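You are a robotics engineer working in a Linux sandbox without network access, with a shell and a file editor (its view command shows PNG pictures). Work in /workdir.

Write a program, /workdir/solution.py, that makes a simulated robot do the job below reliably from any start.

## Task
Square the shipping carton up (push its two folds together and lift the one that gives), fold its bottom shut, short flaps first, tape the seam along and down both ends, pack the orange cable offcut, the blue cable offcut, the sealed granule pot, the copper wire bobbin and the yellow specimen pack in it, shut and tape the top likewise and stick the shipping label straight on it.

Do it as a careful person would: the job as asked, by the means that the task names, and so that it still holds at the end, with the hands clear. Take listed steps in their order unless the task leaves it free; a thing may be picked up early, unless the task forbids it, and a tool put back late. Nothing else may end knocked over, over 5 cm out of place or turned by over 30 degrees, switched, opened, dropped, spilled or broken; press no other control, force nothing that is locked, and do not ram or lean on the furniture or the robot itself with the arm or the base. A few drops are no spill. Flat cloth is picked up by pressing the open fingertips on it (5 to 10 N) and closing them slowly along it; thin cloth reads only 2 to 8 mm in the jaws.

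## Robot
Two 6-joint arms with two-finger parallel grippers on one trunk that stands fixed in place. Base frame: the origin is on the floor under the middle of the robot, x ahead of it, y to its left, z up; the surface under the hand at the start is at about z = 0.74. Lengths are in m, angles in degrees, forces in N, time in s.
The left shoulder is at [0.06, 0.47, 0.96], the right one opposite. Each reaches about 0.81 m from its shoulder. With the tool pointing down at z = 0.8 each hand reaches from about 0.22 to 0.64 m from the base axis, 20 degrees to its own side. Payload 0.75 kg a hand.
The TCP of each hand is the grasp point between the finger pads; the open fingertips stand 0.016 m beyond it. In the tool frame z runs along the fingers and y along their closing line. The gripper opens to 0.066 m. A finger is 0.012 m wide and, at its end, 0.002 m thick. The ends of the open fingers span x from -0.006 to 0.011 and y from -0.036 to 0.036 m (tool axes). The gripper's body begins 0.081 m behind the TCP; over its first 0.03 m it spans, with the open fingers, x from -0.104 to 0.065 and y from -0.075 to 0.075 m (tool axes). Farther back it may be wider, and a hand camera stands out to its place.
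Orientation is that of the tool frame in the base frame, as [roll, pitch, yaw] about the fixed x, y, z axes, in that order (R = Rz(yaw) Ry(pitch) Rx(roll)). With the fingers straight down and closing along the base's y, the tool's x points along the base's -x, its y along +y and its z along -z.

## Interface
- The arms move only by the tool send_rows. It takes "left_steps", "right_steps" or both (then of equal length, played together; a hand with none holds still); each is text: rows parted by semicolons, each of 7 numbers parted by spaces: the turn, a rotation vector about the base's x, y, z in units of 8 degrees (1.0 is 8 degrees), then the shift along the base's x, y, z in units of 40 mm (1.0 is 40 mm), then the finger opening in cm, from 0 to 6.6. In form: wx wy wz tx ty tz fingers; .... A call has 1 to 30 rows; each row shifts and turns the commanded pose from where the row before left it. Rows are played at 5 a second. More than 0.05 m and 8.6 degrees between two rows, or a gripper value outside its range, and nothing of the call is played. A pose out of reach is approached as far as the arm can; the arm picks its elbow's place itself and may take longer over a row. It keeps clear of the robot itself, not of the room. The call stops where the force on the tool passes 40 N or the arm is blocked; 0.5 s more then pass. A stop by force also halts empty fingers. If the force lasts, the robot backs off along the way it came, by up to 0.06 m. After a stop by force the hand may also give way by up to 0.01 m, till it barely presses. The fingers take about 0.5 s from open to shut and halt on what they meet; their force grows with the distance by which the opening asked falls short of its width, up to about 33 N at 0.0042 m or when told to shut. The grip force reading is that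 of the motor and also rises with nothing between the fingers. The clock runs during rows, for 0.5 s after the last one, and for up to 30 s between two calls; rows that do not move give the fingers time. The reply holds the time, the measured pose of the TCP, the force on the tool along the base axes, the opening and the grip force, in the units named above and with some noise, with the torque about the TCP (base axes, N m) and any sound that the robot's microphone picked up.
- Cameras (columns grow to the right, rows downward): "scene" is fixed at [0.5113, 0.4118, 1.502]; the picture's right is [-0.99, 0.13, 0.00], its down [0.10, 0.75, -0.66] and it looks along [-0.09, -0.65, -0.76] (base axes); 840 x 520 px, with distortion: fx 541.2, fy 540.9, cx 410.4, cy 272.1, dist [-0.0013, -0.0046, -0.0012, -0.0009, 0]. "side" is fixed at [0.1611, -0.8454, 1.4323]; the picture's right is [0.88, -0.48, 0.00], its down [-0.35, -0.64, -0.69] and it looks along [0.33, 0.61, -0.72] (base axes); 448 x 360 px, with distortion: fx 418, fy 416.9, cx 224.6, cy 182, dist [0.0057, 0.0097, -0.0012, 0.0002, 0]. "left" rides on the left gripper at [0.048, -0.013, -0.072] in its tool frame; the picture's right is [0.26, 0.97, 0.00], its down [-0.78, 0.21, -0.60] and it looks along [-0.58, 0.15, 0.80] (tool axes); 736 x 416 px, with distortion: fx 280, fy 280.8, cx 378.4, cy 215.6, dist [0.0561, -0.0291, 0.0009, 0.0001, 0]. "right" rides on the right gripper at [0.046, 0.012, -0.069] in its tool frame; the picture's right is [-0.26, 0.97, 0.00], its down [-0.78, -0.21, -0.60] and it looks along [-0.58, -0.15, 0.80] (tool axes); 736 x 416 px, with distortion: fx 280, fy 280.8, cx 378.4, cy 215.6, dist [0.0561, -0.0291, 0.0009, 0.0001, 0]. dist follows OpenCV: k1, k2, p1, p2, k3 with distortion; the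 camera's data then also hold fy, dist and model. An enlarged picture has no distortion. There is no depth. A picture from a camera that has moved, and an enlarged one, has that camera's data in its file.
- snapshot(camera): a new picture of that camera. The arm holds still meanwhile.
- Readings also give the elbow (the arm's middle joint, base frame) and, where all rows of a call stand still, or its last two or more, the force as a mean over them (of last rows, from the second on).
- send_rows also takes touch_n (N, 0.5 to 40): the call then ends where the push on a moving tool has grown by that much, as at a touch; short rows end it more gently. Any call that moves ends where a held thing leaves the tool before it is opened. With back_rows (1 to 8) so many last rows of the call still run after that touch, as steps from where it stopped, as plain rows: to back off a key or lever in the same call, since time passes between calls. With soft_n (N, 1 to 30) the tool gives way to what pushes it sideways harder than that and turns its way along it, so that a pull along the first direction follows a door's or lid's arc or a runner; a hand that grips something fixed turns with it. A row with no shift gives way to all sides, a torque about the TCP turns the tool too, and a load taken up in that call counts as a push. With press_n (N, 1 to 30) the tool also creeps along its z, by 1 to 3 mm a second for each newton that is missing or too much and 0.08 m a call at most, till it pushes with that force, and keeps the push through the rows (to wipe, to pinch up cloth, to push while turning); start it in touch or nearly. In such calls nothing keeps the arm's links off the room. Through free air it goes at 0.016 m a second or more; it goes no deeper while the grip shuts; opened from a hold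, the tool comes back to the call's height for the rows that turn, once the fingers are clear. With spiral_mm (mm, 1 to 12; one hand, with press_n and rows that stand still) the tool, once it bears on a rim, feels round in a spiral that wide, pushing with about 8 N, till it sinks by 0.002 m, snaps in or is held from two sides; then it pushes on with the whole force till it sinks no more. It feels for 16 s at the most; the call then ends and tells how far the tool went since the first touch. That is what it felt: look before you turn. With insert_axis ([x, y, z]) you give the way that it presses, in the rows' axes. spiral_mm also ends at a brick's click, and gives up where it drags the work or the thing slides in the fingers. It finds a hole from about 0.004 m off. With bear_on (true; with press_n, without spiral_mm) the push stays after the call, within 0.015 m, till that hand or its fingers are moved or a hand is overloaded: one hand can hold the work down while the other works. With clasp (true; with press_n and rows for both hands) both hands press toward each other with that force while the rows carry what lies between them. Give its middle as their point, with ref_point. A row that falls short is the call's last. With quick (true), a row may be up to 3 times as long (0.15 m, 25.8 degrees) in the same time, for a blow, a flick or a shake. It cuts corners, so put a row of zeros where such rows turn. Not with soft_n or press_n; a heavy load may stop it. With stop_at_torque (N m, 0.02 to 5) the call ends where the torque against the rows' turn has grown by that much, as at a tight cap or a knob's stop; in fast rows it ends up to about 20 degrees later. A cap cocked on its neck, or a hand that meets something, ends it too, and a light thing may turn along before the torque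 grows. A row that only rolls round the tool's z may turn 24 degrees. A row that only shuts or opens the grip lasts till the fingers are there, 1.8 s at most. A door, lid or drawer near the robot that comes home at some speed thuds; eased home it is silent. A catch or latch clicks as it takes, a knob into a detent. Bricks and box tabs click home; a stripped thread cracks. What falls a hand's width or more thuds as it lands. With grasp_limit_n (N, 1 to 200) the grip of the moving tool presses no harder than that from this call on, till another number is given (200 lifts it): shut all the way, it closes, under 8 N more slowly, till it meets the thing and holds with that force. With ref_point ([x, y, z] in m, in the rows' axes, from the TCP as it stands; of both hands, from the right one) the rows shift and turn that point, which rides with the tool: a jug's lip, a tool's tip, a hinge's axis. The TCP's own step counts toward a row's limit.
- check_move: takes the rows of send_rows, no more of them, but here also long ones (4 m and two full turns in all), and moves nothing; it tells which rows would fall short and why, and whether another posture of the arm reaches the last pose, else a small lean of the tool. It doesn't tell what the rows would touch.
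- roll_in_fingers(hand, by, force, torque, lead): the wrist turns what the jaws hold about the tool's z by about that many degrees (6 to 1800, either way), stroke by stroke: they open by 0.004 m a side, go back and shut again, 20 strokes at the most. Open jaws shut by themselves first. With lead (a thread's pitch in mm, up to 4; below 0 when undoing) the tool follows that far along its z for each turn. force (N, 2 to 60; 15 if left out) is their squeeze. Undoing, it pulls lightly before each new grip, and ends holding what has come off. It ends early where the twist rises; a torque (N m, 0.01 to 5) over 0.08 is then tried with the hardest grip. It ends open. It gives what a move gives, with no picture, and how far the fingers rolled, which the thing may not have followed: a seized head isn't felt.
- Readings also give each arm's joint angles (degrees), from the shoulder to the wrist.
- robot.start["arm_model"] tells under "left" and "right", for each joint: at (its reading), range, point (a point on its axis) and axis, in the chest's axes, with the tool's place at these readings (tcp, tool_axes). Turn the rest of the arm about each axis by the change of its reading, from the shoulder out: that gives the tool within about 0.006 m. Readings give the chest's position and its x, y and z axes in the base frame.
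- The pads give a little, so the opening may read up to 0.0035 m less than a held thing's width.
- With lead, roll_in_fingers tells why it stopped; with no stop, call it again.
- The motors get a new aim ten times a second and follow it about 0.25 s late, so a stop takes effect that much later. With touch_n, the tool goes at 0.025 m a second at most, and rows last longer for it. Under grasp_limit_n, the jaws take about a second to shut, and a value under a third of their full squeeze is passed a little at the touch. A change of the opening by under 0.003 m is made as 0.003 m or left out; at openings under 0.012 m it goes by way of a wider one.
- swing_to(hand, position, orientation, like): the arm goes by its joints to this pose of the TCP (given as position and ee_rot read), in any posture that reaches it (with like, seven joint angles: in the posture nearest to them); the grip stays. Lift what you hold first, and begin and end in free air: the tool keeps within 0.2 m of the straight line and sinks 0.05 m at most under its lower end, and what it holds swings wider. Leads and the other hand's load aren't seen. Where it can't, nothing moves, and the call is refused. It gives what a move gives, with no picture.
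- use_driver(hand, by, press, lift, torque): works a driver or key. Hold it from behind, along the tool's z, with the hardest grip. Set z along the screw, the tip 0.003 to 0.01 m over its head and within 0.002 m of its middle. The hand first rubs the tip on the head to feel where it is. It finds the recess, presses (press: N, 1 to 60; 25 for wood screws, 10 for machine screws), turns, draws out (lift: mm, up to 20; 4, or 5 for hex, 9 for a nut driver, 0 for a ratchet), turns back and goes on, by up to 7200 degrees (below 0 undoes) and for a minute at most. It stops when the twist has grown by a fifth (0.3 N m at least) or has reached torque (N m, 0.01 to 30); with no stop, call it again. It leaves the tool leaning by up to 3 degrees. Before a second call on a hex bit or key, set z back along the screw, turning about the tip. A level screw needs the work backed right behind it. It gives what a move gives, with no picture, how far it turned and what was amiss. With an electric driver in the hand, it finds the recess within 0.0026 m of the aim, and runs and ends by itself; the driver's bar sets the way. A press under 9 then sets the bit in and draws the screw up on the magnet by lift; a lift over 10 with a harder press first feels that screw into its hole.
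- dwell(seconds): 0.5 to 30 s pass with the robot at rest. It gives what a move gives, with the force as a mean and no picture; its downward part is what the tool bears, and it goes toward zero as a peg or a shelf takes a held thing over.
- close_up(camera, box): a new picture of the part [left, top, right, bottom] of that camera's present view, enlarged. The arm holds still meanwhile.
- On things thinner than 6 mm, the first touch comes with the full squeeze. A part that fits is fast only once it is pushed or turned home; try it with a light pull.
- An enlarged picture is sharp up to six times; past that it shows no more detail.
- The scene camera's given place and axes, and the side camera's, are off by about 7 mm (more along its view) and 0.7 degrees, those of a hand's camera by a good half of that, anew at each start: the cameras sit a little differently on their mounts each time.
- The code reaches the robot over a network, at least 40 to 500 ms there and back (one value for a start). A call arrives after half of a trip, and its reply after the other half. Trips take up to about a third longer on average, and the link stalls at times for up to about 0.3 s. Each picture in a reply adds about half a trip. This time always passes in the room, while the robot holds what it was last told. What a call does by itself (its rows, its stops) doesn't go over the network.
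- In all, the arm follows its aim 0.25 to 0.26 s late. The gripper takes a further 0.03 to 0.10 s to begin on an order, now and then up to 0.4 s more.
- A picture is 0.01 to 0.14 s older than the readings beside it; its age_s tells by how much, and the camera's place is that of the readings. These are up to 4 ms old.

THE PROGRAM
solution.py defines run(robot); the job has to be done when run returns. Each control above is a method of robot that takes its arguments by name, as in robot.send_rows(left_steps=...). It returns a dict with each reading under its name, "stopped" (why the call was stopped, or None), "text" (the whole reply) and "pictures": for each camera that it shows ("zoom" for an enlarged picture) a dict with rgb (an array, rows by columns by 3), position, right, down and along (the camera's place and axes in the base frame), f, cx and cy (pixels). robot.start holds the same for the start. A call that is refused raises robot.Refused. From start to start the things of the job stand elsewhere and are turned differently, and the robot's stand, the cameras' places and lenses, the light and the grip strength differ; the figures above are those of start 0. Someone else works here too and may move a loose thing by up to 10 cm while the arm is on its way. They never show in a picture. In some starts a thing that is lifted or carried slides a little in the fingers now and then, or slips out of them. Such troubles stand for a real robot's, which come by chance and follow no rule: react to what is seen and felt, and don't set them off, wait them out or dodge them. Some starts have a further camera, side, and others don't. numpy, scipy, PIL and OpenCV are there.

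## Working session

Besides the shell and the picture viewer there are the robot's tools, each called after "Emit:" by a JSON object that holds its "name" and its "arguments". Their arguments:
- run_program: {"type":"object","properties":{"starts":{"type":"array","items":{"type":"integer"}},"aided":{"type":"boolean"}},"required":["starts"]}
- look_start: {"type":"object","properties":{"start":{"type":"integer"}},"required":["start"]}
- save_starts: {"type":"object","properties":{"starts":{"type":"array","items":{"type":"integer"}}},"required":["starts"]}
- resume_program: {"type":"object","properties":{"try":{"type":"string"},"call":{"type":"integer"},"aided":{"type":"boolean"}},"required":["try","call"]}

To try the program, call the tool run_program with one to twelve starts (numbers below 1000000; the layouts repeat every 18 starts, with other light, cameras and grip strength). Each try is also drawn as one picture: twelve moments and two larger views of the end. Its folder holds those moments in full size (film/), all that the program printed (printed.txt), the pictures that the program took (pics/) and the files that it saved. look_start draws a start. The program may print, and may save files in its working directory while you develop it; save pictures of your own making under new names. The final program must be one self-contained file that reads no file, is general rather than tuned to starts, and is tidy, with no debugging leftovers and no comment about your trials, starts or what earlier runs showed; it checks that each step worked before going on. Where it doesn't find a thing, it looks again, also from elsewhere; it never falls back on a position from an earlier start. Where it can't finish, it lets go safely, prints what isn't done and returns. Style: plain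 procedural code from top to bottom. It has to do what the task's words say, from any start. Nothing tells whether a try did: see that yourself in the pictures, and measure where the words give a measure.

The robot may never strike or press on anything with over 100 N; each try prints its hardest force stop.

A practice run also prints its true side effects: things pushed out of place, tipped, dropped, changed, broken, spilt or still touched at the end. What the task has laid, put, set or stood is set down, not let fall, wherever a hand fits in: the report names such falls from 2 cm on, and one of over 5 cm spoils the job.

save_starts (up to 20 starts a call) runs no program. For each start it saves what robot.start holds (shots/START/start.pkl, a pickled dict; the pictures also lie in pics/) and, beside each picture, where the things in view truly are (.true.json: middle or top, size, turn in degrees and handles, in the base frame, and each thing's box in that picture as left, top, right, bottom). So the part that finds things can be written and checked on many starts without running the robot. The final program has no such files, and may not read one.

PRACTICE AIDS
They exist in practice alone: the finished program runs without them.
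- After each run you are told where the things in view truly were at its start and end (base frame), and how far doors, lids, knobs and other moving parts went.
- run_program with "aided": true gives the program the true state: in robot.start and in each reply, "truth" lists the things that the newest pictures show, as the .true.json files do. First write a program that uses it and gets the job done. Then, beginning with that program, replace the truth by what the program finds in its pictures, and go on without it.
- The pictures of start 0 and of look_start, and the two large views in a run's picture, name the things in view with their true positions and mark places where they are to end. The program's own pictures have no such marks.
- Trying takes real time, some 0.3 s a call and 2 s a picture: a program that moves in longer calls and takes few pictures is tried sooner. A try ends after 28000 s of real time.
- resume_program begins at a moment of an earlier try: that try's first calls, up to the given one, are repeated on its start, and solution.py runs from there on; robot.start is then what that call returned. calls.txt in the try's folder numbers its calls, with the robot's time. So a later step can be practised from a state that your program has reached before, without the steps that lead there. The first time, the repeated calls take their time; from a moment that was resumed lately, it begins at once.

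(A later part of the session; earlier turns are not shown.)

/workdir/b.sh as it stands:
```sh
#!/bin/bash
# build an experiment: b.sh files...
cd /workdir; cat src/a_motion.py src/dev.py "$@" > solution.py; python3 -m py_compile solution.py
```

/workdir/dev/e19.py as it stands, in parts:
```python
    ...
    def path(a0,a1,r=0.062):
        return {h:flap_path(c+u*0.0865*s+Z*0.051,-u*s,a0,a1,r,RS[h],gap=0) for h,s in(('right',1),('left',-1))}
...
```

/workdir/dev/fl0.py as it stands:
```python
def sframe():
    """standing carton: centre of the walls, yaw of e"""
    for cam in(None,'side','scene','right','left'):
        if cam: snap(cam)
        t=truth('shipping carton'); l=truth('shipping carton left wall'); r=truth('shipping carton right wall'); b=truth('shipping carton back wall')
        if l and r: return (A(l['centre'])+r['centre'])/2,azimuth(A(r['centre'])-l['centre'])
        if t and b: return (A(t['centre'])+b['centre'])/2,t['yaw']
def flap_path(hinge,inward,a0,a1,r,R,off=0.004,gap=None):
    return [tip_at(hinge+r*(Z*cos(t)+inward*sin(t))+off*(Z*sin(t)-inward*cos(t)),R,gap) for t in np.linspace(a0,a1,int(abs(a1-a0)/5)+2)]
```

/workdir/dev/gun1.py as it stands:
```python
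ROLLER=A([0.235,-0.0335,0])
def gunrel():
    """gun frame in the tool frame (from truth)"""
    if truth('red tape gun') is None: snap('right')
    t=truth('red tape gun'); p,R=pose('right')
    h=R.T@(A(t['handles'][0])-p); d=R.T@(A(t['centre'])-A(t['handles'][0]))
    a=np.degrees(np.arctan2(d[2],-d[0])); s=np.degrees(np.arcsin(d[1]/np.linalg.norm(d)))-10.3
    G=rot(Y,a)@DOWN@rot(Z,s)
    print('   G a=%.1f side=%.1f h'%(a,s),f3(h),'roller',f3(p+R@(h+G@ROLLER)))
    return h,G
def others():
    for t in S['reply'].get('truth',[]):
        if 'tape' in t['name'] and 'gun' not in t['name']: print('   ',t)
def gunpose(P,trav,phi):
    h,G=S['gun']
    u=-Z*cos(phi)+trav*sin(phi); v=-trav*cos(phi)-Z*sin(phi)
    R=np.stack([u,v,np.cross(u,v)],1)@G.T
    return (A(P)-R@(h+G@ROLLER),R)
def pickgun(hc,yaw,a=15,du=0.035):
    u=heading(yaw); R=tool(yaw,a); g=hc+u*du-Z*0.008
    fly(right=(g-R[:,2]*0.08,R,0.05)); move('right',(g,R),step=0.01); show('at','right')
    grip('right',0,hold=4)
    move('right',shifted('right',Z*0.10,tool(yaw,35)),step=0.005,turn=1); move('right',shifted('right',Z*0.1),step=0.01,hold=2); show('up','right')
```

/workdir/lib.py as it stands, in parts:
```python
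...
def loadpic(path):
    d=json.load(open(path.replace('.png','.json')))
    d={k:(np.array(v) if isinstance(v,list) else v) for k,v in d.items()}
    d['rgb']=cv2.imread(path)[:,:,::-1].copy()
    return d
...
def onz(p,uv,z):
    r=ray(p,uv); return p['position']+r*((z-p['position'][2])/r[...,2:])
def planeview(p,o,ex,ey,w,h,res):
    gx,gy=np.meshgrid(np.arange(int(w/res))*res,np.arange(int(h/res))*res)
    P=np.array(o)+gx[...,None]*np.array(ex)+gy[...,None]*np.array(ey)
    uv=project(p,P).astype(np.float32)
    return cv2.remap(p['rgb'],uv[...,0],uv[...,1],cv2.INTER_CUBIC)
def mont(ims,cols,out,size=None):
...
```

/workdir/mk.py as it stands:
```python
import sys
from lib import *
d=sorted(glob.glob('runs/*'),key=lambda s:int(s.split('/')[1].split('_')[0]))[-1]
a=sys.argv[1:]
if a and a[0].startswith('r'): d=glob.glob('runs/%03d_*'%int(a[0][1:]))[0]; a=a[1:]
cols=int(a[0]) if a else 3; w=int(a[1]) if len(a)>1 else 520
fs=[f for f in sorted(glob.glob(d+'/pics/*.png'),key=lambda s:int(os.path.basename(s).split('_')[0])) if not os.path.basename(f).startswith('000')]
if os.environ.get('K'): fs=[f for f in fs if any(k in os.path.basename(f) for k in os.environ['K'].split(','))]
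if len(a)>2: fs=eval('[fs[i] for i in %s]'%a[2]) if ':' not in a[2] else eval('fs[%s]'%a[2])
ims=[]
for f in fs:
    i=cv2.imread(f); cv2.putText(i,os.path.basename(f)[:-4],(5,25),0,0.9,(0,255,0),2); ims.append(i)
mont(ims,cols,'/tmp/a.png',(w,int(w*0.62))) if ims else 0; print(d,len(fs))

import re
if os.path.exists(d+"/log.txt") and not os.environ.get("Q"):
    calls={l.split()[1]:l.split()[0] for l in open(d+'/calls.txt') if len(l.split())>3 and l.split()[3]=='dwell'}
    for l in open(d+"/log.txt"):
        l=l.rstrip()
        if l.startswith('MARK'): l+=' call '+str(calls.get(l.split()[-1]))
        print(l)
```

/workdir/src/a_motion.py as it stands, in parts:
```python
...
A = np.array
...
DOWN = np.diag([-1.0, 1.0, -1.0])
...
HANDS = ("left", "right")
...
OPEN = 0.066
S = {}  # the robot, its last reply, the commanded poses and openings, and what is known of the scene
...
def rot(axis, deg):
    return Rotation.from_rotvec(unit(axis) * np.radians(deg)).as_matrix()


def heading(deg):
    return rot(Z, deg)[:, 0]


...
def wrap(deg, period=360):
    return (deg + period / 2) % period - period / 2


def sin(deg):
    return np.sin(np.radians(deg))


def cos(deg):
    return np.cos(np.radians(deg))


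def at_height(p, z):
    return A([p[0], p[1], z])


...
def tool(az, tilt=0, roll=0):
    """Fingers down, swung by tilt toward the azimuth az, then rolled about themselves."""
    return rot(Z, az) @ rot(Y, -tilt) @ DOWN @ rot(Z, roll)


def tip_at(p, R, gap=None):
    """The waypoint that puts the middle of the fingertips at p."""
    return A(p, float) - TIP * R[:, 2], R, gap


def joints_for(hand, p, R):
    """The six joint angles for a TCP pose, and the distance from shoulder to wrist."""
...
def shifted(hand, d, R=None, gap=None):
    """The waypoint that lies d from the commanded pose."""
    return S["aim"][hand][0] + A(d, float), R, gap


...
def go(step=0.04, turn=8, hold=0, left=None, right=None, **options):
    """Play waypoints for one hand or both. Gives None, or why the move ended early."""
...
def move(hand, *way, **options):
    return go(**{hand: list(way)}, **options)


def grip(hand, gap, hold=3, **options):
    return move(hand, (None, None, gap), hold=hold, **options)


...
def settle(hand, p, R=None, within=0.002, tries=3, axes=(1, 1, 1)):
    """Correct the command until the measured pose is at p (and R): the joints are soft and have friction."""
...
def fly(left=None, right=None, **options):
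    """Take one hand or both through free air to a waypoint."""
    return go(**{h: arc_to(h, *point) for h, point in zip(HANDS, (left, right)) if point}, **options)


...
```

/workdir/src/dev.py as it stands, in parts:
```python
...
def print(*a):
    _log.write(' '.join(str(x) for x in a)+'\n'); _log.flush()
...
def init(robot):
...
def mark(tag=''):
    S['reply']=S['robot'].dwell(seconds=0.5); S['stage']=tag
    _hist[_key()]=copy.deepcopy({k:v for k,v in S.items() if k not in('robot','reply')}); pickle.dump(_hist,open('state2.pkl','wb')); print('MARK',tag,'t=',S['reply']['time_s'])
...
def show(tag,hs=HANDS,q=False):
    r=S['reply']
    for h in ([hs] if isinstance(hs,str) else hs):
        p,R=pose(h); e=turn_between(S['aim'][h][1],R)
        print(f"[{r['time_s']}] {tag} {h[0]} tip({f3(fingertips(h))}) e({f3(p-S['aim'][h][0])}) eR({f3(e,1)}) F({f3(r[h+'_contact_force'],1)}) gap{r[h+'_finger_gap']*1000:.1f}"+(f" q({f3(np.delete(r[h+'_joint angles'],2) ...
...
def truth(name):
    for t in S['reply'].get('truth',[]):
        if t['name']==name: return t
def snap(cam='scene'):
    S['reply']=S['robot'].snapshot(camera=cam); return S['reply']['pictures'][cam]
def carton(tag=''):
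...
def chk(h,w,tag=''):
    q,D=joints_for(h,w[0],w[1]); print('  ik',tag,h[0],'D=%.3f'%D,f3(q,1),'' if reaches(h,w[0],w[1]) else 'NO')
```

```bash
cd /workdir; K=zoom,scene python3 mk.py 4 450
```

```text
runs/027_start14 10
resumed 026_start14 0.0004 ontop
   heard: rip
[455.2] down wall r tip(514 -142 1085) e(-2 1 6) eR(0 -2 0) F(-10 -5 -8) gap24.4
   G a=39.2 side=12.9 h 20 -9 -18 roller 524 -155 885
   T  C(394 -67 876) yaw178 tilt90 W=88 bb=90 fb=90 lb=90 rb=90
   heard: rip
[459.1] up wall r tip(514 -141 1141) e(-2 1 9) eR(0 -1 0) F(-12 -4 -9) gap21.7
   G a=41.8 side=3.7 h 19 -4 -18 roller 489 -143 941
   T  C(394 -67 876) yaw178 tilt90 W=88 bb=90 fb=90 lb=90 rb=90
[462.1] top r tip(481 -138 1141) e(0 3 23) eR(2 -3 0) F(9 2 15) gap21.8
   G a=38.8 side=3.4 h 21 -4 -19 roller 478 -145 941
   T  C(394 -67 876) yaw178 tilt90 W=88 bb=90 fb=90 lb=90 rb=90
   heard: rip, rip, rip
[466.6] top2 r tip(411 -137 1141) e(-1 2 26) eR(2 -4 0) F(8 2 13) gap21.8
   G a=38.6 side=3.8 h 21 -4 -19 roller 412 -145 941
   T  C(394 -67 876) yaw178 tilt90 W=88 bb=90 fb=90 lb=90 rb=90
   T left off C(394 -67 876) yaw178 tilt90 W=88 bb=90 fb=90 lb=90 rb=90 ft=2
MARK half t= 469.7 call 206
   heard: rip, rip, rip
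[481.6] top3 r tip(205 -130 1108) e(-3 4 13) eR(0 -2 1) F(3 6 3) gap22.5
   G a=39.9 side=7.6 h 31 -6 -24 roller 292 -140 941
   T  C(394 -67 876) yaw178 tilt90 W=88 bb=90 fb=90 lb=90 rb=90 ft=1
  ik  l D=0.584 -62 47 42 7 43 -10
   heard: rip
[488.1] hold l tip(424 -160 938) e(6 -6 34) eR(0 -2 0) F(6 -12 16) gap65.9
MARK end t= 489.2 call 212
  STOP right hand out of reach, approached as far as the arm can: row 11 (row 11: joint 6 at its end (1 is at the shoulder); short by 0.006 m and 1.0 degrees
[492.0] corner r tip(171 -130 1093) e(0 0 0) eR(0 0 0) F(2 6 -2) gap21.8
   G a=27.3 side=2.6 h 40 -6 -20 roller 254 -183 934
   T  C(394 -70 876) yaw178 tilt90 W=88 bb=90 fb=90 lb=90 rb=90
  STOP right hand out of reach, approached as far as the arm can: row 2 (row 2: joint 6 at its end (1 is at the shoulder); short by 0.006 m and 1.0 degrees)
[493.1] corner2 r tip(169 -130 1091) e(0 0 0) eR(0 0 0) F(1 6 2) gap21.8
   G a=27.1 side=2.8 h 40 -7 -20 roller 255 -184 935
   T  C(394 -70 876) yaw178 tilt90 W=88 bb=90 fb=90 lb=90 rb=90
  STOP right hand out of reach, approached as far as the arm can: row 2 (row 2: joint 6 at its end (1 is at the shoulder); short by 0.005 m and 1.0 degrees)
[494.1] wall r tip(167 -131 1089) e(0 0 0) eR(0 0 0) F(-2 6 2) gap21.8
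   G a=27.5 side=2.5 h 40 -6 -20 roller 254 -181 932
   T  C(394 -70 876) yaw178 tilt90 W=88 bb=90 fb=90 lb=90 rb=90
MARK walled t= 495.6 call 218
[498.9] tilt r tip(185 -138 1050) e(1 -4 5) eR(1 0 -1) F(-1 -2 0) gap21.8
   G a=27.3 side=2.1 h 38 -6 -19 roller 238 -190 876
   T  C(394 -70 876) yaw178 tilt90 W=88 bb=90 fb=90 lb=90 rb=90
  STOP right hand out of reach, approached as far as the arm can: row 7 (row 7: joint 6 at its end (1 is at the shoulder); short by 0.006 m and 1.0 degrees)
[501.3] away r tip(165 -135 1045) e(0 0 0) eR(0 0 0) F(6 6 -2) gap21.8
   G a=27.4 side=1.9 h 40 -7 -20 roller 224 -190 876
   T  C(394 -70 876) yaw178 tilt90 W=88 bb=90 fb=90 lb=90 rb=90
```

View /tmp/a.png

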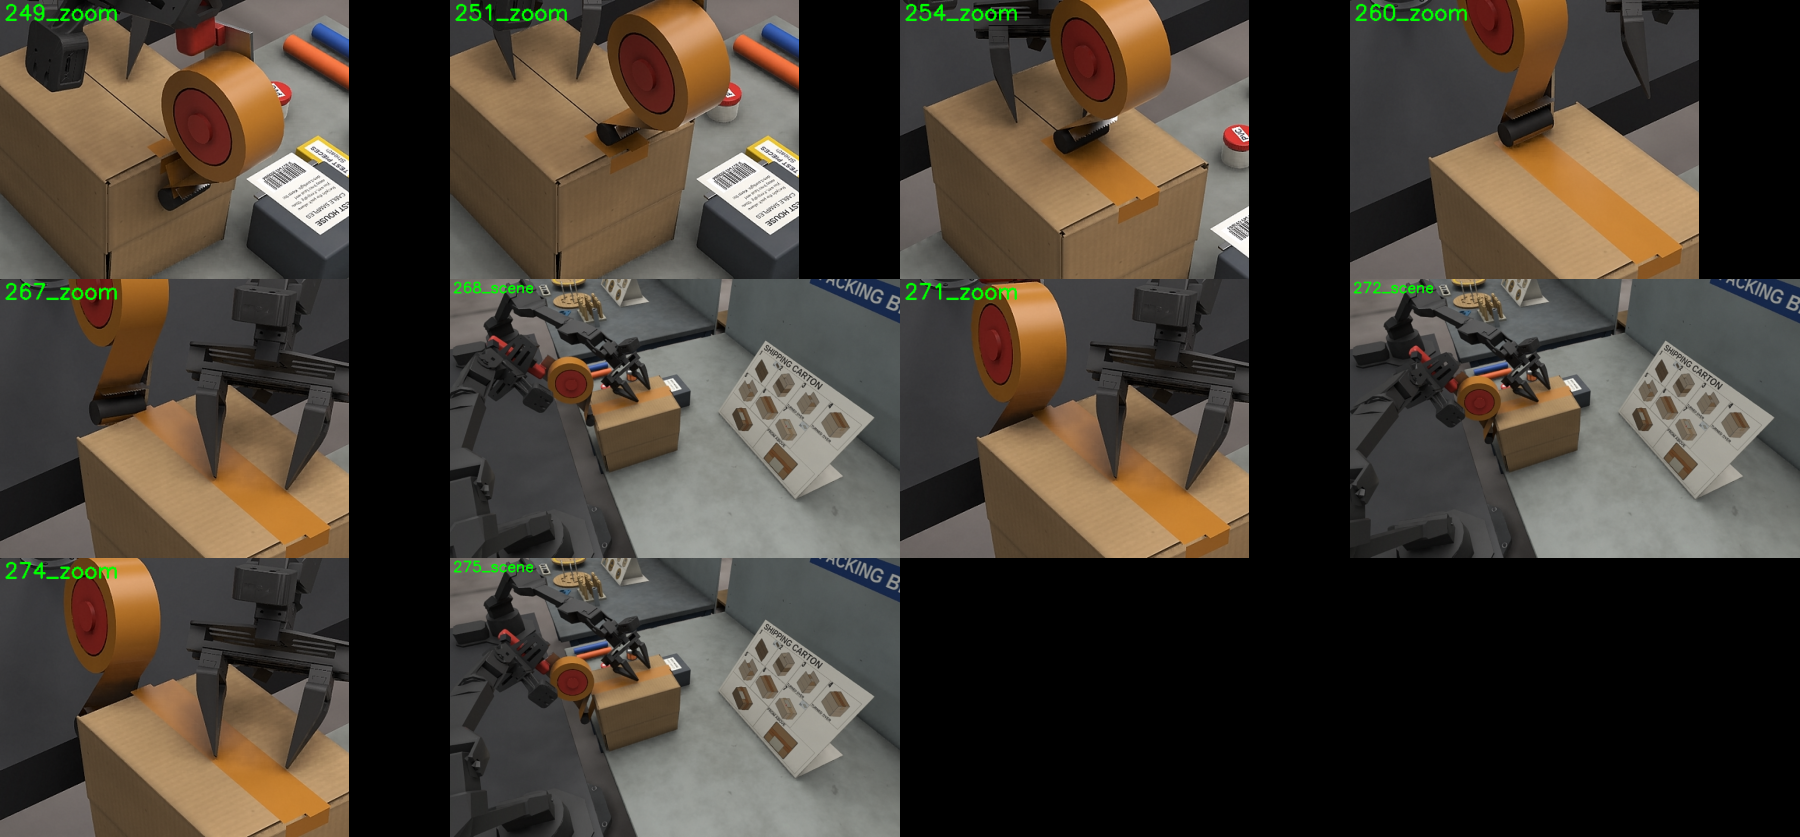

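```bash
cd /workdir; python3 - <<'EOF'
from lib import *
ims=[]
hc=np.array([0.37,-0.664]); a=np.radians(10); u=np.array([np.cos(a),np.sin(a),0]); v=np.array([-u[1],u[0],0])
for f,z in(('runs/002_start14/pics/005_zoom.png',0.742),('runs/002_start14/pics/005_zoom.png',0.796),('runs/002_start14/pics/000_side.png',0.742),('runs/024_start14/pics/207_right.png',0.742)):
    p=loadpic(f); o=np.array([*hc,z])-0.07*u+0.1*v
    im=planeview(p,o,u,-v,0.34,0.18,0.0004)[:,:,::-1].copy()
    for k in np.arange(-0.05,0.27,0.05): cv2.line(im,(int((k+0.07)/0.0004),0),(int((k+0.07)/0.0004),450),(0,255,255),1)
    for k in(-0.05,0,0.05): cv2.line(im,(0,int((0.1-k)/0.0004)),(850,int((0.1-k)/0.0004)),(0,255,255),1)
    ims.append(im)
mont(ims,2,'/tmp/a.png')
EOF
```

```text
(no output)
```

View /tmp/a.png

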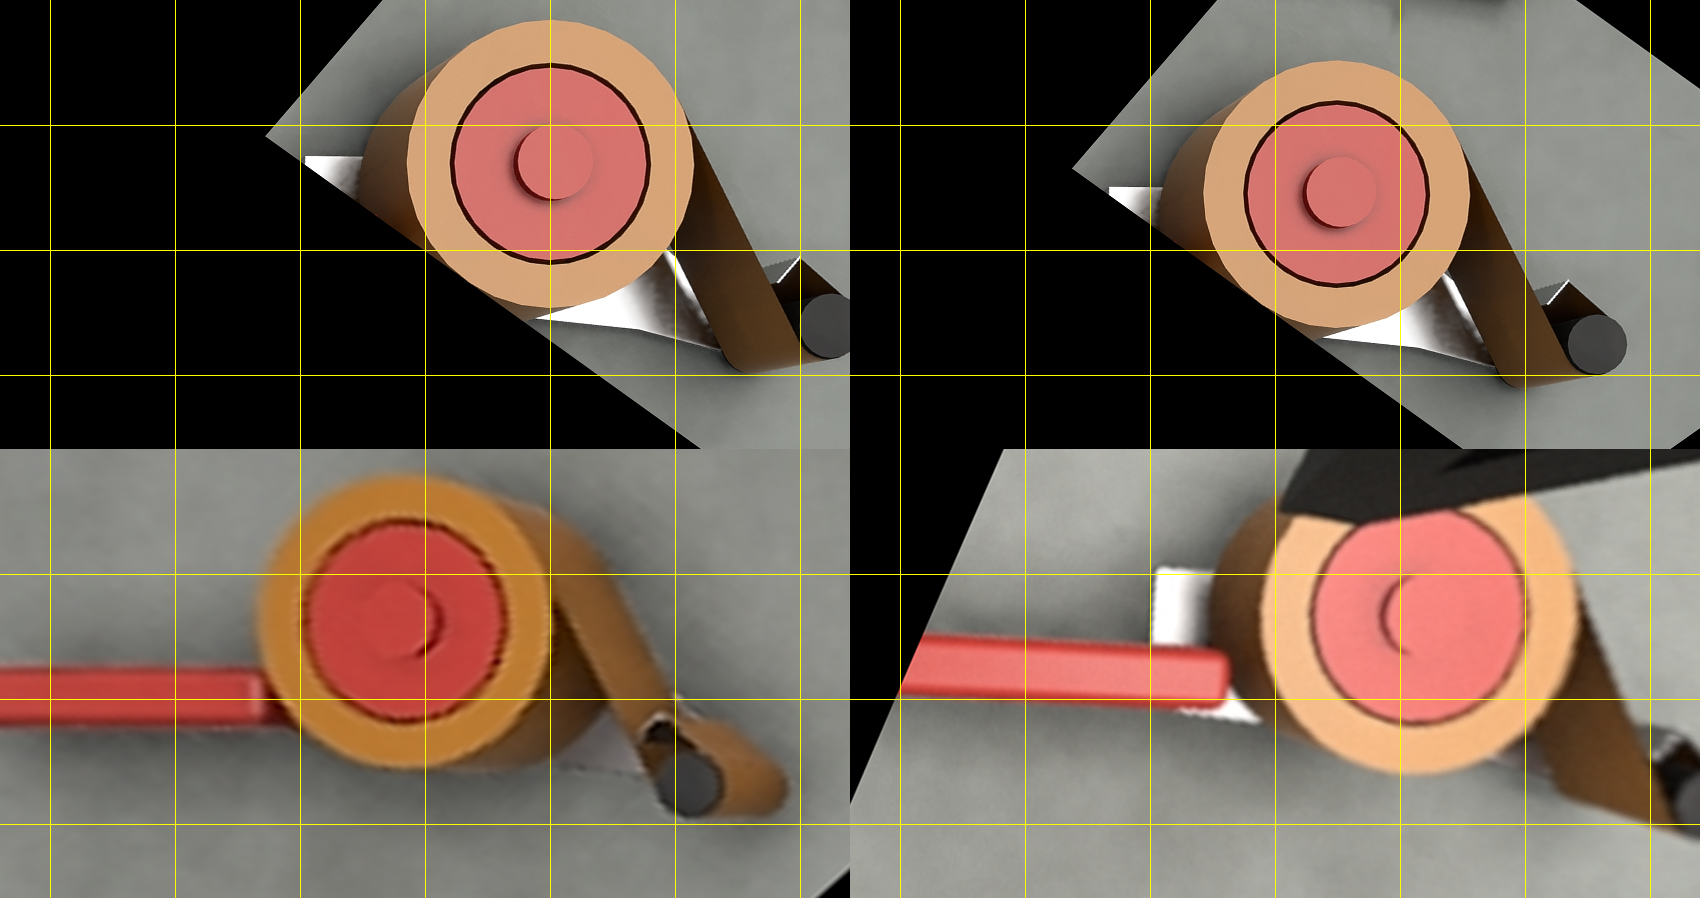

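```bash
cd /workdir; cat > /tmp/opt.py <<'EOF'
import sys; sys.path.insert(0,'/workdir'); exec(open('/workdir/src/a_motion.py').read())
from lib import loadpic,onz
p=loadpic('/workdir/runs/024_start14/pics/172_side.png'); print(onz(p,[131,53],0.833))
def gp(P,tr,phi,a,grip=0.2):
    u=-Z*cos(phi)+tr*sin(phi); v=-tr*cos(phi)-Z*sin(phi); G=rot(Y,a)@DOWN
    M=np.stack([u,v,np.cross(u,v)],1); return P-M@A([grip,-0.0335,-0.008]),M@G.T
def ok(w):
    q,D=joints_for('right',*w); wr=w[0]-0.2*w[1][:,2]
    return D<0.58 and 10<q[4]<118 and abs(q[3])<165 and abs(q[5])<165 and q[1]<66 and q[1]>-60
for a in(30,45,60):
  for top in (0.929,0.845):
    print('a',a,'top',top)
    for xc,yc in((0.33,-0.14),(0.38,-0.08),(0.38,-0.14),(0.38,-0.2)):
        o=''
        for psi in(195,180,165,150,135,120):
            tr=heading(psi); c=A([xc,yc,top])
            f=[ph for ph in range(-30,61,5) if ok(gp(c-tr*0.13-Z*0.05,tr,ph,a))]
            l=[ph for ph in range(-90,-9,5) if ok(gp(c+tr*0.13-Z*0.05,tr,ph,a))]
            o+=' %d: %3s/%3s |'%(psi,max(f) if f else '-',min(l) if l else '-')
        print('  ',xc,yc,o)
EOF
python3 /tmp/opt.py
```

```text
[-0.31088152 -0.07821114  0.833     ]
a 30 top 0.929
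   0.33 -0.14  195:   0/-90 | 180:  15/-90 | 165:  40/-90 | 150:  60/-90 | 135:  60/-90 | 120:  60/-60 |
   0.38 -0.08  195: -10/-90 | 180:   0/-90 | 165:  15/-90 | 150:  55/-90 | 135:  60/-85 | 120:  60/-35 |
   0.38 -0.14  195:  -5/-90 | 180:   5/-90 | 165:  20/-90 | 150:  55/-90 | 135:  60/-90 | 120:  60/-60 |
   0.38 -0.2  195:  -5/-90 | 180:   5/-90 | 165:  25/-90 | 150:  50/-90 | 135:  60/-90 | 120:  60/-90 |
a 30 top 0.845
   0.33 -0.14  195:  10/-90 | 180:  20/-90 | 165:  40/-90 | 150:  60/-90 | 135:  60/-85 | 120:  60/-60 |
   0.38 -0.08  195:  -5/-90 | 180:   5/-90 | 165:  25/-90 | 150:  55/-90 | 135:  60/-75 | 120:  60/-45 |
   0.38 -0.14  195:   0/-85 | 180:  10/-90 | 165:  25/-90 | 150:  55/-90 | 135:  60/-90 | 120:  60/-65 |
   0.38 -0.2  195:   0/-80 | 180:  15/-90 | 165:  30/-90 | 150:  55/-90 | 135:  60/-90 | 120:  60/-80 |
a 45 top 0.929
   0.33 -0.14  195:  -5/-90 | 180:   5/-90 | 165:  25/-90 | 150:  55/-90 | 135:  60/-85 | 120:  60/-40 |
   0.38 -0.08  195: -15/-90 | 180:  -5/-90 | 165:   5/-90 | 150:  30/-90 | 135:  60/-50 | 120:  60/-20 |
   0.38 -0.14  195: -10/-90 | 180:   0/-90 | 165:  10/-90 | 150:  30/-90 | 135:  60/-90 | 120:  60/-40 |
   0.38 -0.2  195:  -5/-90 | 180:   0/-90 | 165:  15/-90 | 150:  30/-90 | 135:  60/-90 | 120:  60/-65 |
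a 45 top 0.845
   0.33 -0.14  195:   5/-90 | 180:  15/-90 | 165:  30/-90 | 150:  60/-90 | 135:  60/-75 | 120:  60/-45 |
   0.38 -0.08  195: -10/-90 | 180:   0/-90 | 165:  15/-90 | 150:  40/-90 | 135:  60/-60 | 120:  60/-30 |
   0.38 -0.14  195:  -5/-90 | 180:   5/-90 | 165:  20/-90 | 150:  40/-90 | 135:  60/-80 | 120:  60/-45 |
   0.38 -0.2  195:   0/-90 | 180:  10/-90 | 165:  20/-90 | 150:  40/-90 | 135:  60/-90 | 120:  60/-70 |
a 60 top 0.929
   0.33 -0.14  195:  -5/-90 | 180:   0/-90 | 165:  10/-90 | 150:  35/-90 | 135:  60/-55 | 120:  60/-25 |
   0.38 -0.08  195: -20/-90 | 180: -15/-90 | 165:  -5/-90 | 150:  10/-90 | 135:  55/-30 | 120:  60/-10 |
   0.38 -0.14  195: -15/-90 | 180: -10/-90 | 165:   0/-90 | 150:  15/-90 | 135:  55/-55 | 120:  60/-25 |
   0.38 -0.2  195: -10/-90 | 180:  -5/-90 | 165:   5/-90 | 150:  20/-90 | 135:  45/-90 | 120:  60/-45 |
a 60 top 0.845
   0.33 -0.14  195:   0/-90 | 180:  10/-90 | 165:  20/-90 | 150:  40/-85 | 135:  60/-60 | 120:  60/-35 |
   0.38 -0.08  195: -10/-90 | 180:  -5/-90 | 165:   5/-90 | 150:  20/-80 | 135:  60/-40 | 120:  60/-20 |
   0.38 -0.14  195:  -5/-90 | 180:   0/-90 | 165:  10/-90 | 150:  25/-90 | 135:  55/-60 | 120:  60/-35 |
   0.38 -0.2  195:  -5/-90 | 180:   5/-90 | 165:  10/-90 | 150:  25/-90 | 135:  55/-80 | 120:  60/-50 |
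```

```bash
cd /workdir
cat > dev/w0.py <<'EOF'
def box():
    c,a=sframe(); a=wrap(a+50,180)-50; return at_height(c,0),a
def two_flaps(c,out,reach,z,tools,a0,a1,r=0.062):
    return {h:flap_path(c+Z*z+out*s*reach,-out*s,a0,a1,r,tools[h],gap=0) for h,s in(('right',1),('left',-1))}
def fold_pair(c,out,reach,z,tools,angles,hold):
    p=two_flaps(c,out,reach,z,tools,angles[0],angles[0]+5)
    for h in HANDS: chk(h,p[h][0]); chk(h,two_flaps(c,out,reach,z,tools,85,90)[h][-1])
    fly(**{h:(p[h][0][0]+Z*0.05,*p[h][0][1:]) for h in HANDS}); go(**{h:p[h][:1] for h in HANDS},step=0.02)
    for h in HANDS: settle(h,p[h][0][0])
    for a0,a1 in zip(angles,angles[1:]):
        why=go(**two_flaps(c,out,reach,z,tools,a0,a1)); show(a1); carton()
        if why: break
    S['reply']=S['robot'].dwell(seconds=hold); carton('held'); snap('side')
    go(**two_flaps(c,out,reach,z,tools,a1,50 if a1>120 else 25)); go(**{h:[shifted(h,Z*0.07+out*s*0.04)] for h,s in(('right',1),('left',-1))}); carton('off')
EOF
cat > dev/e22.py <<'EOF'
def run(robot):
    init(robot); snap('side')
    c,a=sframe(); u=heading(a+90); g=c+u*0.087+Z*0.105; R=tool(a+90,0,0)
    R=tool(a+180)
    fly(left=(A([0.3,0.2,1.05]),tool(-45,30)),right=(g+Z*0.07,R,0.04)); move('right',(g,),step=0.01); settle('right',g); grip('right',0)
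    move('right',shifted('right',Z*0.045),step=0.005,hold=2)
    c2=A([0.37,-0.16,c[2]]); d=-40-a
    way=[(c+(c2-c)*k+heading(a+90+d*k)*0.087+Z*0.15,tool(a+180+d*k)) for k in np.linspace(0,1,15)[1:]]
    move('right',*way); move('right',shifted('right',-Z*0.045),step=0.005,hold=2); grip('right',0.04); move('right',shifted('right',Z*0.07)); carton('free'); mark('yawed')
    c,a=box(); print(c,a)
    fold_pair(c,heading(a),0.12,0.923,dict(left=tool(a,38),right=tool(a+180,20)),(20,90,135),25); mark('shorts')
    c,a=box(); print(c,a)
    go(left=[shifted('left',Z*0.04+Y*0.06)],right=[shifted('right',Z*0.04-Y*0.06)])
    fold_pair(c,heading(a-90),0.0865,0.927,dict(left=tool(-85,48),right=tool(80,40)),(-25,30,60,105),5); mark('longs')
    fly(right=(A([0.38,-0.66,0.97]),tool(0),0.066)); snap('right'); t=truth('red tape gun')
    pickgun(A(t['handles'][0]),t['yaw']); S['gun']=gunrel(); snap('right')
    c,a=box(); top=at_height(c,0.929); e=heading(a)
    RL=tool(a,48); w=tip_at(top-e*0.06+Z*0.08,RL,OPEN); chk('left',w); fly(left=w); settle('left',w[0]); snap('left')
    move('left',tip_at(top-e*0.06-Z*0.028,RL),step=0.005,hold=1); show('hold','left'); carton(); snap('side'); mark('holding')
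EOF
./b.sh dev/fl0.py dev/gun1.py dev/w0.py dev/e22.py
```

```text
(no output)
```

Emit:
{"name": "resume_program", "arguments": {"try": "023_start14", "call": 132, "aided": true}}

```text
start 14: the program ran to its end; ended at 438 s after 52 calls; force stops 0; side effects: ship gun is still touched; picture: runs/028_start14/film.png
truly, at the start (base frame, m): shipping carton middle [0.44, -0.215, 0.742], turned -90.0 degrees; orange cable offcut middle [0.375, -0.04, 0.754], turned 0.0 degrees; shipping carton inside top [0.395, -0.215, 0.828], turned -90.0 degrees; blue cable offcut middle [0.375, 0.02, 0.752], turned 0.0 degrees; sealed granule pot middle [0.378, 0.122, 0.76], turned 159.0 degrees; copper wire bobbin middle [0.504, 0.208, 0.758], turned 161.0 degrees; yellow specimen pack middle [0.51, 0.115, 0.754], turned -90.0 degrees; shipping label middle [0.56, 0.0, 0.815], turned -90.0 degrees; shipping carton front bottom flap middle [0.346, -0.215, 0.742], turned to 0.0 degrees (shut 90.0, open 0.0); shipping carton left bottom flap middle [0.35, -0.18, 0.749], turned to 0.0 degrees (shut 90.0, open 0.0); shipping carton back bottom flap middle [0.346, -0.385, 0.752], turned to 0.0 degrees (shut 90.0, open 0.0); shipping carton left wall middle [0.44, -0.18, 0.749], turned to 2.0 degrees (shut 90.0, open 0.0); shipping carton back wall middle [0.44, -0.385, 0.752], turned to 178.0 degrees (shut 90.0, open 0.0); shipping carton right bottom flap middle [0.35, -0.42, 0.745], turned to -0.0 degrees (shut 90.0, open 0.0); shipping carton right wall middle [0.44, -0.42, 0.745], turned to 2.0 degrees (shut 90.0, open 0.0); shipping carton front top flap middle [0.534, -0.215, 0.742], turned to 0.0 degrees (shut 90.0, open 0.0)
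truly, at the end (base frame, m): shipping carton middle [0.208, -0.411, 0.871], turned -84.0 degrees; orange cable offcut middle [0.359, 0.279, 0.754], turned 1.0 degrees; shipping carton inside top [0.293, -0.402, 0.919], turned -84.0 degrees; blue cable offcut middle [0.36, 0.339, 0.752], turned 0.0 degrees; sealed granule pot middle [0.377, 0.148, 0.76], turned 165.0 degrees; copper wire bobbin middle [0.504, 0.208, 0.758], turned 161.0 degrees; yellow specimen pack middle [0.51, 0.115, 0.754], turned -90.0 degrees; shipping label middle [0.56, 0.0, 0.815], turned -90.0 degrees; red tape gun middle [0.459, -0.635, 0.916], turned 9.0 degrees; shipping carton left bottom flap middle [0.283, -0.327, 0.927], turned to 80.6 degrees (shut 90.0, open 0.0); shipping carton left wall middle [0.282, -0.284, 0.874], turned to 87.8 degrees (shut 90.0, open 0.0); shipping carton right wall middle [0.308, -0.527, 0.875], turned to 87.8 degrees (shut 90.0, open 0.0); shipping carton front bottom flap middle [0.205, -0.411, 0.965], turned to -0.6 degrees (shut 90.0, open 0.0); shipping carton right bottom flap middle [0.303, -0.484, 0.925], turned to 85.1 degrees (shut 90.0, open 0.0); shipping carton left top flap middle [0.285, -0.287, 0.784], turned to 4.0 degrees (shut 90.0, open 0.0); shipping carton back bottom flap middle [0.377, -0.399, 0.971], turned to 1.1 degrees (shut 90.0, open 0.0)
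truly, parts that move: shipping carton front bottom flap turns from 90 (shut) to 0 (open) degrees: 0 at the start, -1.4 to 0 on the way, -0.6 at the end; shipping carton left bottom flap turns from 90 (shut) to 0 (open) degrees: 0 at the start, 0 to 81.6 on the way, 80.6 at the end; shipping carton back bottom flap turns from 90 (shut) to 0 (open) degrees: 0 at the start, -4.8 to 8.8 on the way, 1.1 at the end; shipping carton left wall turns from 90 (shut) to 0 (open) degrees: 2 at the start, 2 to 92.2 on the way, 87.8 at the end; shipping carton back wall turns from 90 (shut) to 0 (open) degrees: 178 at the start, 87.8 to 178 on the way, 92.2 at the end; shipping carton right bottom flap turns from 90 (shut) to 0 (open) degrees: -0 at the start, -0 to 86 on the way, 85.1 at the end; shipping carton right wall turns from 90 (shut) to 0 (open) degrees: 2 at the start, 2 to 92.2 on the way, 87.8 at the end; shipping carton front top flap turns from 90 (shut) to 0 (open) degrees: 0 at the start, 0 to 0 on the way, 0 at the end
```

```bash
cd /workdir; python3 mk.py 3 480 1:
```

```text
runs/028_start14 6
resumed 023_start14 0.0003 shorts
  STOP right hand out of reach, approached as far as the arm can: row 2 (row 2: the arm is stretched; short by 0.013 m and 0.0 degrees)
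   T free C(327 -221 876) yaw-38 tilt90 W=88 bb=1 fb=-1 lb=82 rb=86
MARK yawed t= 345.6 call 144
[ 0.3815 -0.1545  0.    ] -37.668884613714084
  ik  l D=0.535 -74 30 67 27 54 -47
  ik  l D=0.553 -71 41 59 26 50 -45
  ik  r D=0.554 24 31 59 18 99 -117
  ik  r D=0.515 29 28 75 18 86 -116
[358.3] 90 l tip(340 -120 937) e(4 -1 11) eR(2 0 0) F(0 -3 5) gap0.0
[358.3] 90 r tip(443 -196 968) e(14 -7 41) eR(3 -5 -2) F(14 -3 33) gap2.9
   T  C(347 -332 878) yaw-36 tilt91 W=90 bb=7 fb=-1 lb=81 rb=86 lt=4
[361.1] 135 l tip(331 -107 876) e(7 2 -5) eR(3 1 0) F(4 -10 1) gap0.0
[361.1] 135 r tip(445 -188 935) e(4 10 53) eR(5 -5 -1) F(-1 1 35) gap3.4
   T  C(347 -329 881) yaw-36 tilt92 W=89 bb=9 lb=81 rb=86 bt=2 lt=4
   T held C(347 -329 881) yaw-36 tilt92 W=89 bb=8 lb=81 rb=86 bt=2 lt=4
   T off C(382 -365 971) yaw-35 tilt86 W=91 bb=-3 fb=-1 lb=81 rb=86 bt=-1
MARK shorts t= 393.8 call 157
[ 0.432 -0.293  0.   ] -35.647020749906744
  ik  l D=0.684 -50 65 11 -28 65 38 NO
  ik  l D=0.702 -57 69 11 -24 57 33 NO
  ik  r D=0.341 -11 -9 123 42 73 -106
  ik  r D=0.361 4 4 118 48 58 -103
  STOP left hand out of reach, approached as far as the arm can: row 5 (row 5: the arm is stretched; short by 0.004 m and 0.0 degrees)
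  STOP left hand out of reach, approached as far as the arm can: row 1 (row 1: the arm is stretched; short by 0.01 m and 2.0 degrees)
  STOP left hand out of reach, approached as far as the arm can: row 2 (row 2: the arm is stretched; short by 0.006 m and 0.0 degrees)
  STOP left hand out of reach, approached as far as the arm can: row 1 (row 1: the arm is stretched; short by 0.022 m and 4.0 degrees)
[404.6] 30 l tip(395 -106 1052) e(0 0 0) eR(0 0 0) F(-1 0 2) gap0.0
[404.6] 30 r tip(360 -391 990) e(2 0 4) eR(0 0 0) F(8 -1 0) gap2.7
   T  C(206 -440 899) yaw-71 tilt79 W=92 bb=-5 fb=-1 lb=81 rb=86 bt=-1
   T held C(205 -440 898) yaw-71 tilt79 W=92 bb=-5 fb=-1 lb=81 rb=86 bt=-1
  STOP left hand out of reach, approached as far as the arm can: row 1 (row 1: the arm is stretched; short by 0.034 m and 5.0 degrees)
  STOP left hand out of reach, approached as far as the arm can: row 1 (row 1: the arm is stretched; short by 0.018 m and 0.0 degrees)
   T off C(198 -420 920) yaw-77 tilt81 W=92 bb=-4 fb=-1 lb=81 rb=86 bt=-1
MARK longs t= 413.2 call 170
[423.2] at r tip(403 -655 754) e(-6 3 9) eR(-1 1 -1) F(-5 2 3) gap49.6
[432.8] up r tip(409 -655 938) e(-4 2 -10) eR(0 3 -1) F(0 0 -10) gap21.8
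   G a=64.2 side=-0.7 h 10 -5 -20 roller 585 -666 839
  ik  l D=0.716 -72 63 11 -10 59 13 NO
  STOP left hand out of reach, approached as far as the arm can: row 1 (row 1: the arm is stretched; short by 0.005 m and 0.0 degrees)
  STOP left hand out of reach, approached as far as the arm can: row 1 (row 1: the arm is stretched; short by 0.003 m and 0.0 degrees)
[436.9] hold l tip(259 -243 973) e(0 0 0) eR(0 0 0) F(0 0 1) gap65.9
   T  C(208 -411 871) yaw-84 tilt88 W=88 bb=1 fb=-1 lb=81 rb=85 lt=4
MARK holding t= 438.2 call 184
```

View /tmp/a.png

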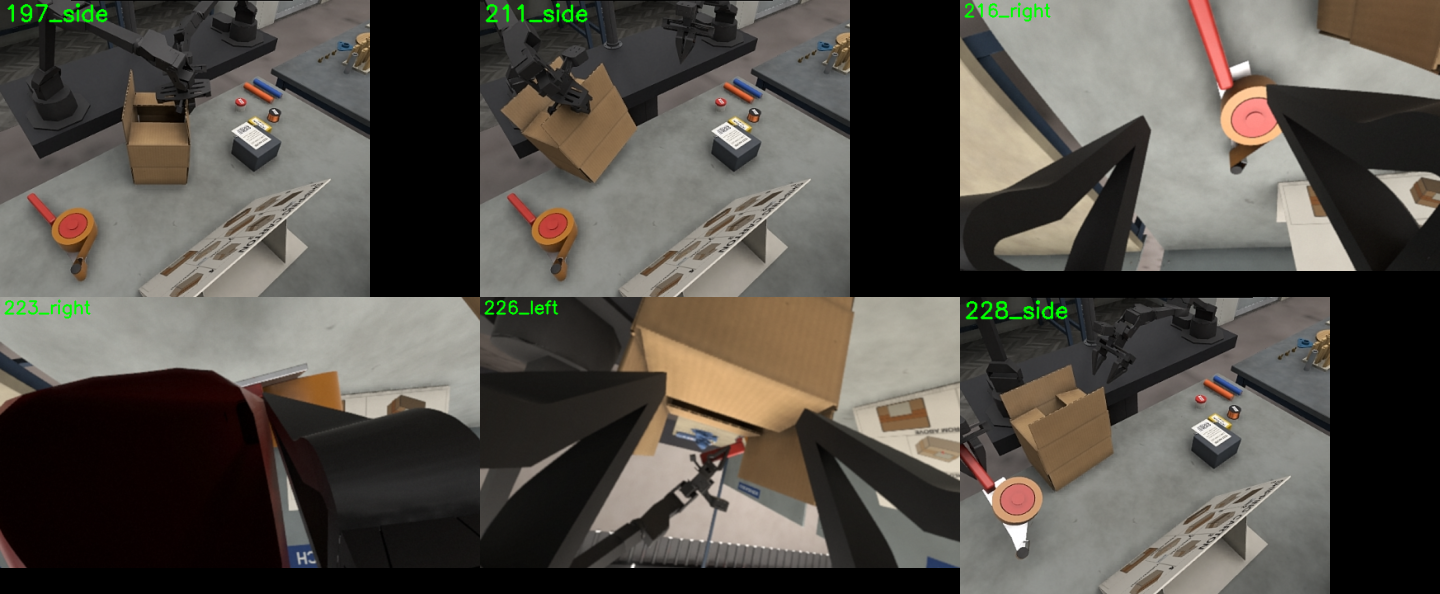

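```bash
cd /workdir; python3 - <<'EOF'
s=open('dev/e22.py').read()
i=s.index("    c,a=sframe(); u="); j=s.index("    c,a=box(); print")
s=s[:i]+"    move('right',shifted('right',heading(-40)*0.05+Z*0.02,tool(140,-10)),shifted('right',heading(-60)*0.1+Z*0.045,tool(140,-10)),step=0.01); show('clear','right'); carton()\n"+s[j:]
open('dev/e22.py','w').write(s)
s=open('dev/gun1.py').read()
s=s.replace("move('right',(g,R),step=0.01); show('at','right')","move('right',(g+Z*0.01,R),step=0.01); settle('right',g+Z*0.01); move('right',shifted('right',-Z*0.018),step=0.004); show('at','right')")
open('dev/gun1.py','w').write(s)
EOF
./b.sh dev/fl0.py dev/gun1.py dev/w0.py dev/e22.py
```

```text
(no output)
```

Emit:
{"name": "resume_program", "arguments": {"try": "028_start14", "call": 144, "aided": true}}

```text
start 14: the program ran to its end; ended at 460 s after 50 calls; force stops 2, the hardest at 46 N; side effects: ship carton back bottom is still touched; ship gun is still touched; picture: runs/029_start14/film.png
truly, at the start (base frame, m): shipping carton middle [0.44, -0.215, 0.742], turned -90.0 degrees; orange cable offcut middle [0.375, -0.04, 0.754], turned 0.0 degrees; shipping carton inside top [0.395, -0.215, 0.828], turned -90.0 degrees; blue cable offcut middle [0.375, 0.02, 0.752], turned 0.0 degrees; sealed granule pot middle [0.378, 0.122, 0.76], turned 159.0 degrees; copper wire bobbin middle [0.504, 0.208, 0.758], turned 161.0 degrees; yellow specimen pack middle [0.51, 0.115, 0.754], turned -90.0 degrees; shipping label middle [0.56, 0.0, 0.815], turned -90.0 degrees; shipping carton front bottom flap middle [0.346, -0.215, 0.742], turned to 0.0 degrees (shut 90.0, open 0.0); shipping carton left bottom flap middle [0.35, -0.18, 0.749],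 turned to 0.0 degrees (shut 90.0, open 0.0); shipping carton back bottom flap middle [0.346, -0.385, 0.752], turned to 0.0 degrees (shut 90.0, open 0.0); shipping carton left wall middle [0.44, -0.18, 0.749], turned to 2.0 degrees (shut 90.0, open 0.0); shipping carton back wall middle [0.44, -0.385, 0.752], turned to 178.0 degrees (shut 90.0, open 0.0); shipping carton right bottom flap middle [0.35, -0.42, 0.745], turned to -0.0 degrees (shut 90.0, open 0.0); shipping carton right wall middle [0.44, -0.42, 0.745], turned to 2.0 degrees (shut 90.0, open 0.0); shipping carton front top flap middle [0.534, -0.215, 0.742], turned to 0.0 degrees (shut 90.0, open 0.0)
truly, at the end (base frame, m): shipping carton middle [0.337, -0.194, 0.876], turned -43.0 degrees; orange cable offcut middle [0.359, 0.279, 0.754], turned 1.0 degrees; shipping carton inside top [0.395, -0.13, 0.921], turned -43.0 degrees; blue cable offcut middle [0.36, 0.339, 0.752], turned 0.0 degrees; sealed granule pot middle [0.377, 0.148, 0.76], turned 165.0 degrees; copper wire bobbin middle [0.504, 0.208, 0.758], turned 161.0 degrees; yellow specimen pack middle [0.51, 0.115, 0.754], turned -90.0 degrees; shipping label middle [0.56, 0.0, 0.815], turned -90.0 degrees; shipping carton left bottom flap middle [0.338, -0.078, 0.925], turned to 88.1 degrees (shut 90.0, open 0.0); shipping carton back bottom flap middle [0.43, -0.098, 0.942], turned to 70.0 degrees (shut 90.0, open 0.0); red tape gun middle [0.459, -0.627, 0.957], turned 9.0 degrees; shipping carton left wall middle [0.307, -0.049, 0.876], turned to 88.6 degrees (shut 90.0, open 0.0); shipping carton back wall middle [0.457, -0.069, 0.876], turned to 91.4 degrees (shut 90.0, open 0.0); shipping carton front bottom flap middle [0.357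, -0.171, 0.958], turned to 44.8 degrees (shut 90.0, open 0.0); shipping carton right bottom flap middle [0.455, -0.184, 0.924], turned to 89.1 degrees (shut 90.0, open 0.0); shipping carton left top flap middle [0.309, -0.051, 0.787], turned to 3.9 degrees (shut 90.0, open 0.0)
truly, parts that move: shipping carton front bottom flap turns from 90 (shut) to 0 (open) degrees: 0 at the start, -1.4 to 46.2 on the way, 44.8 at the end; shipping carton left bottom flap turns from 90 (shut) to 0 (open) degrees: 0 at the start, 0 to 128.7 on the way, 88.1 at the end; shipping carton back bottom flap turns from 90 (shut) to 0 (open) degrees: 0 at the start, -2.5 to 70 on the way, 70 at the end; shipping carton left wall turns from 90 (shut) to 0 (open) degrees: 2 at the start, 2 to 91.9 on the way, 88.6 at the end; shipping carton back wall turns from 90 (shut) to 0 (open) degrees: 178 at the start, 88.1 to 178 on the way, 91.4 at the end; shipping carton right bottom flap turns from 90 (shut) to 0 (open) degrees: -0 at the start, -0 to 143.8 on the way, 89.1 at the end; shipping carton right wall turns from 90 (shut) to 0 (open) degrees: 2 at the start, 2 to 91.9 on the way, 90.1 at the end; shipping carton front top flap turns from 90 (shut) to 0 (open) degrees: 0 at the start, -5.2 to 0.1 on the way, -0.4 at the end
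```

```bash
cd /workdir; python3 mk.py 3 480 1:
```

```text
runs/029_start14 6
resumed 028_start14 0.0003 yawed
  STOP right hand out of reach, approached as far as the arm can: row 3 (row 3: the arm is stretched; short by 0.008 m and 2.0 degrees)
[347.0] clear r tip(447 -104 1035) e(0 0 0) eR(0 0 0) F(-3 -4 0) gap39.6
   T  C(327 -221 876) yaw-38 tilt90 W=88 bb=1 fb=-1 lb=82 rb=86
[ 0.3815 -0.1545  0.    ] -37.668884613714084
  ik  l D=0.535 -74 30 67 27 54 -47
  ik  l D=0.553 -71 41 59 26 50 -45
  ik  r D=0.554 24 31 59 18 99 -117
  ik  r D=0.515 29 28 75 18 86 -116
[360.0] 90 l tip(340 -120 938) e(4 -2 11) eR(2 0 0) F(0 -3 5) gap0.0
[360.0] 90 r tip(430 -195 917) e(2 -5 -10) eR(-1 1 -1) F(9 4 1) gap0.0
   T  C(325 -221 876) yaw-38 tilt90 W=88 bb=1 fb=-1 lb=84 rb=105
[362.8] 135 l tip(335 -109 888) e(11 0 7) eR(3 0 0) F(7 -14 8) gap0.0
[362.8] 135 r tip(438 -199 885) e(-2 1 3) eR(0 0 0) F(-1 2 4) gap0.0
   T  C(325 -219 878) yaw-38 tilt90 W=88 bb=1 lb=128 rb=140 lt=4
   T held C(324 -218 878) yaw-38 tilt90 W=88 bb=1 lb=129 rb=144 lt=4
   T off C(328 -218 876) yaw-37 tilt90 W=89 fb=-1 lb=82 rb=88 lt=4
MARK shorts t= 395.4 call 160
[ 0.381 -0.149  0.   ] -36.682350755893594
  ik  l D=0.551 -44 37 60 -39 50 58
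  ik  l D=0.557 -54 44 58 -36 41 51
  ik  r D=0.308 22 -17 130 44 52 -81
  ik  r D=0.354 30 3 120 49 40 -83
[409.2] 30 l tip(437 -90 991) e(20 12 8) eR(2 -1 2) F(-6 17 1) gap0.0
[409.2] 30 r tip(343 -203 980) e(-2 -7 -2) eR(-1 0 0) F(-10 -10 2) gap0.0
   T  C(333 -208 876) yaw-40 tilt90 W=90 bb=16 fb=15 lb=82 rb=87
[411.5] 60 l tip(456 -90 989) e(53 31 27) eR(1 -3 5) F(6 21 12) gap0.0
[411.5] 60 r tip(357 -186 971) e(-3 -9 10) eR(0 -1 0) F(-21 -22 16) gap0.0
   T  C(346 -195 876) yaw-45 tilt90 W=90 bb=21 fb=21 lb=83 rb=87 ft=-5
  STOP stopped in row 6 (right hand): F passed its limit at 40 N (the readings are from after the stop); the commanded pose is now the measured one
[413.1] 105 l tip(467 -89 988) e(0 0 0) eR(0 0 0) F(-3 5 -2) gap0.0
[413.1] 105 r tip(363 -179 967) e(0 0 0) eR(0 0 0) F(-2 1 1) gap0.0
   T  C(355 -186 877) yaw-48 tilt90 W=90 bb=25 fb=19 lb=84 rb=87 ft=-3
   T held C(355 -185 876) yaw-48 tilt90 W=90 bb=24 fb=18 lb=84 rb=87 ft=-3
   T off C(358 -168 876) yaw-49 tilt90 W=92 bb=43 fb=45 lb=89 rb=89 bt=2
MARK longs t= 425.9 call 176
[436.7] at r tip(410 -658 743) e(-2 0 10) eR(-1 0 1) F(-9 2 16) gap50.7
  STOP stopped in row 1 (right hand): F passed its limit at 46 N (the readings are from after the stop); the commanded pose is now the measured one
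[445.4] up r tip(412 -646 929) e(-1 0 -16) eR(1 2 0) F(1 0 -10) gap21.8
   G a=34.4 side=-1.6 h 24 -2 -30 roller 605 -655 947
  ik  l D=0.505 -62 23 78 18 33 -25
[458.2] hold l tip(384 -72 943) e(1 -8 42) eR(-3 -3 -1) F(-2 2 22) gap65.9
   T  C(337 -194 876) yaw-43 tilt90 W=89 bb=70 fb=45 lb=88 rb=89 lt=4
MARK holding t= 459.5 call 194
```

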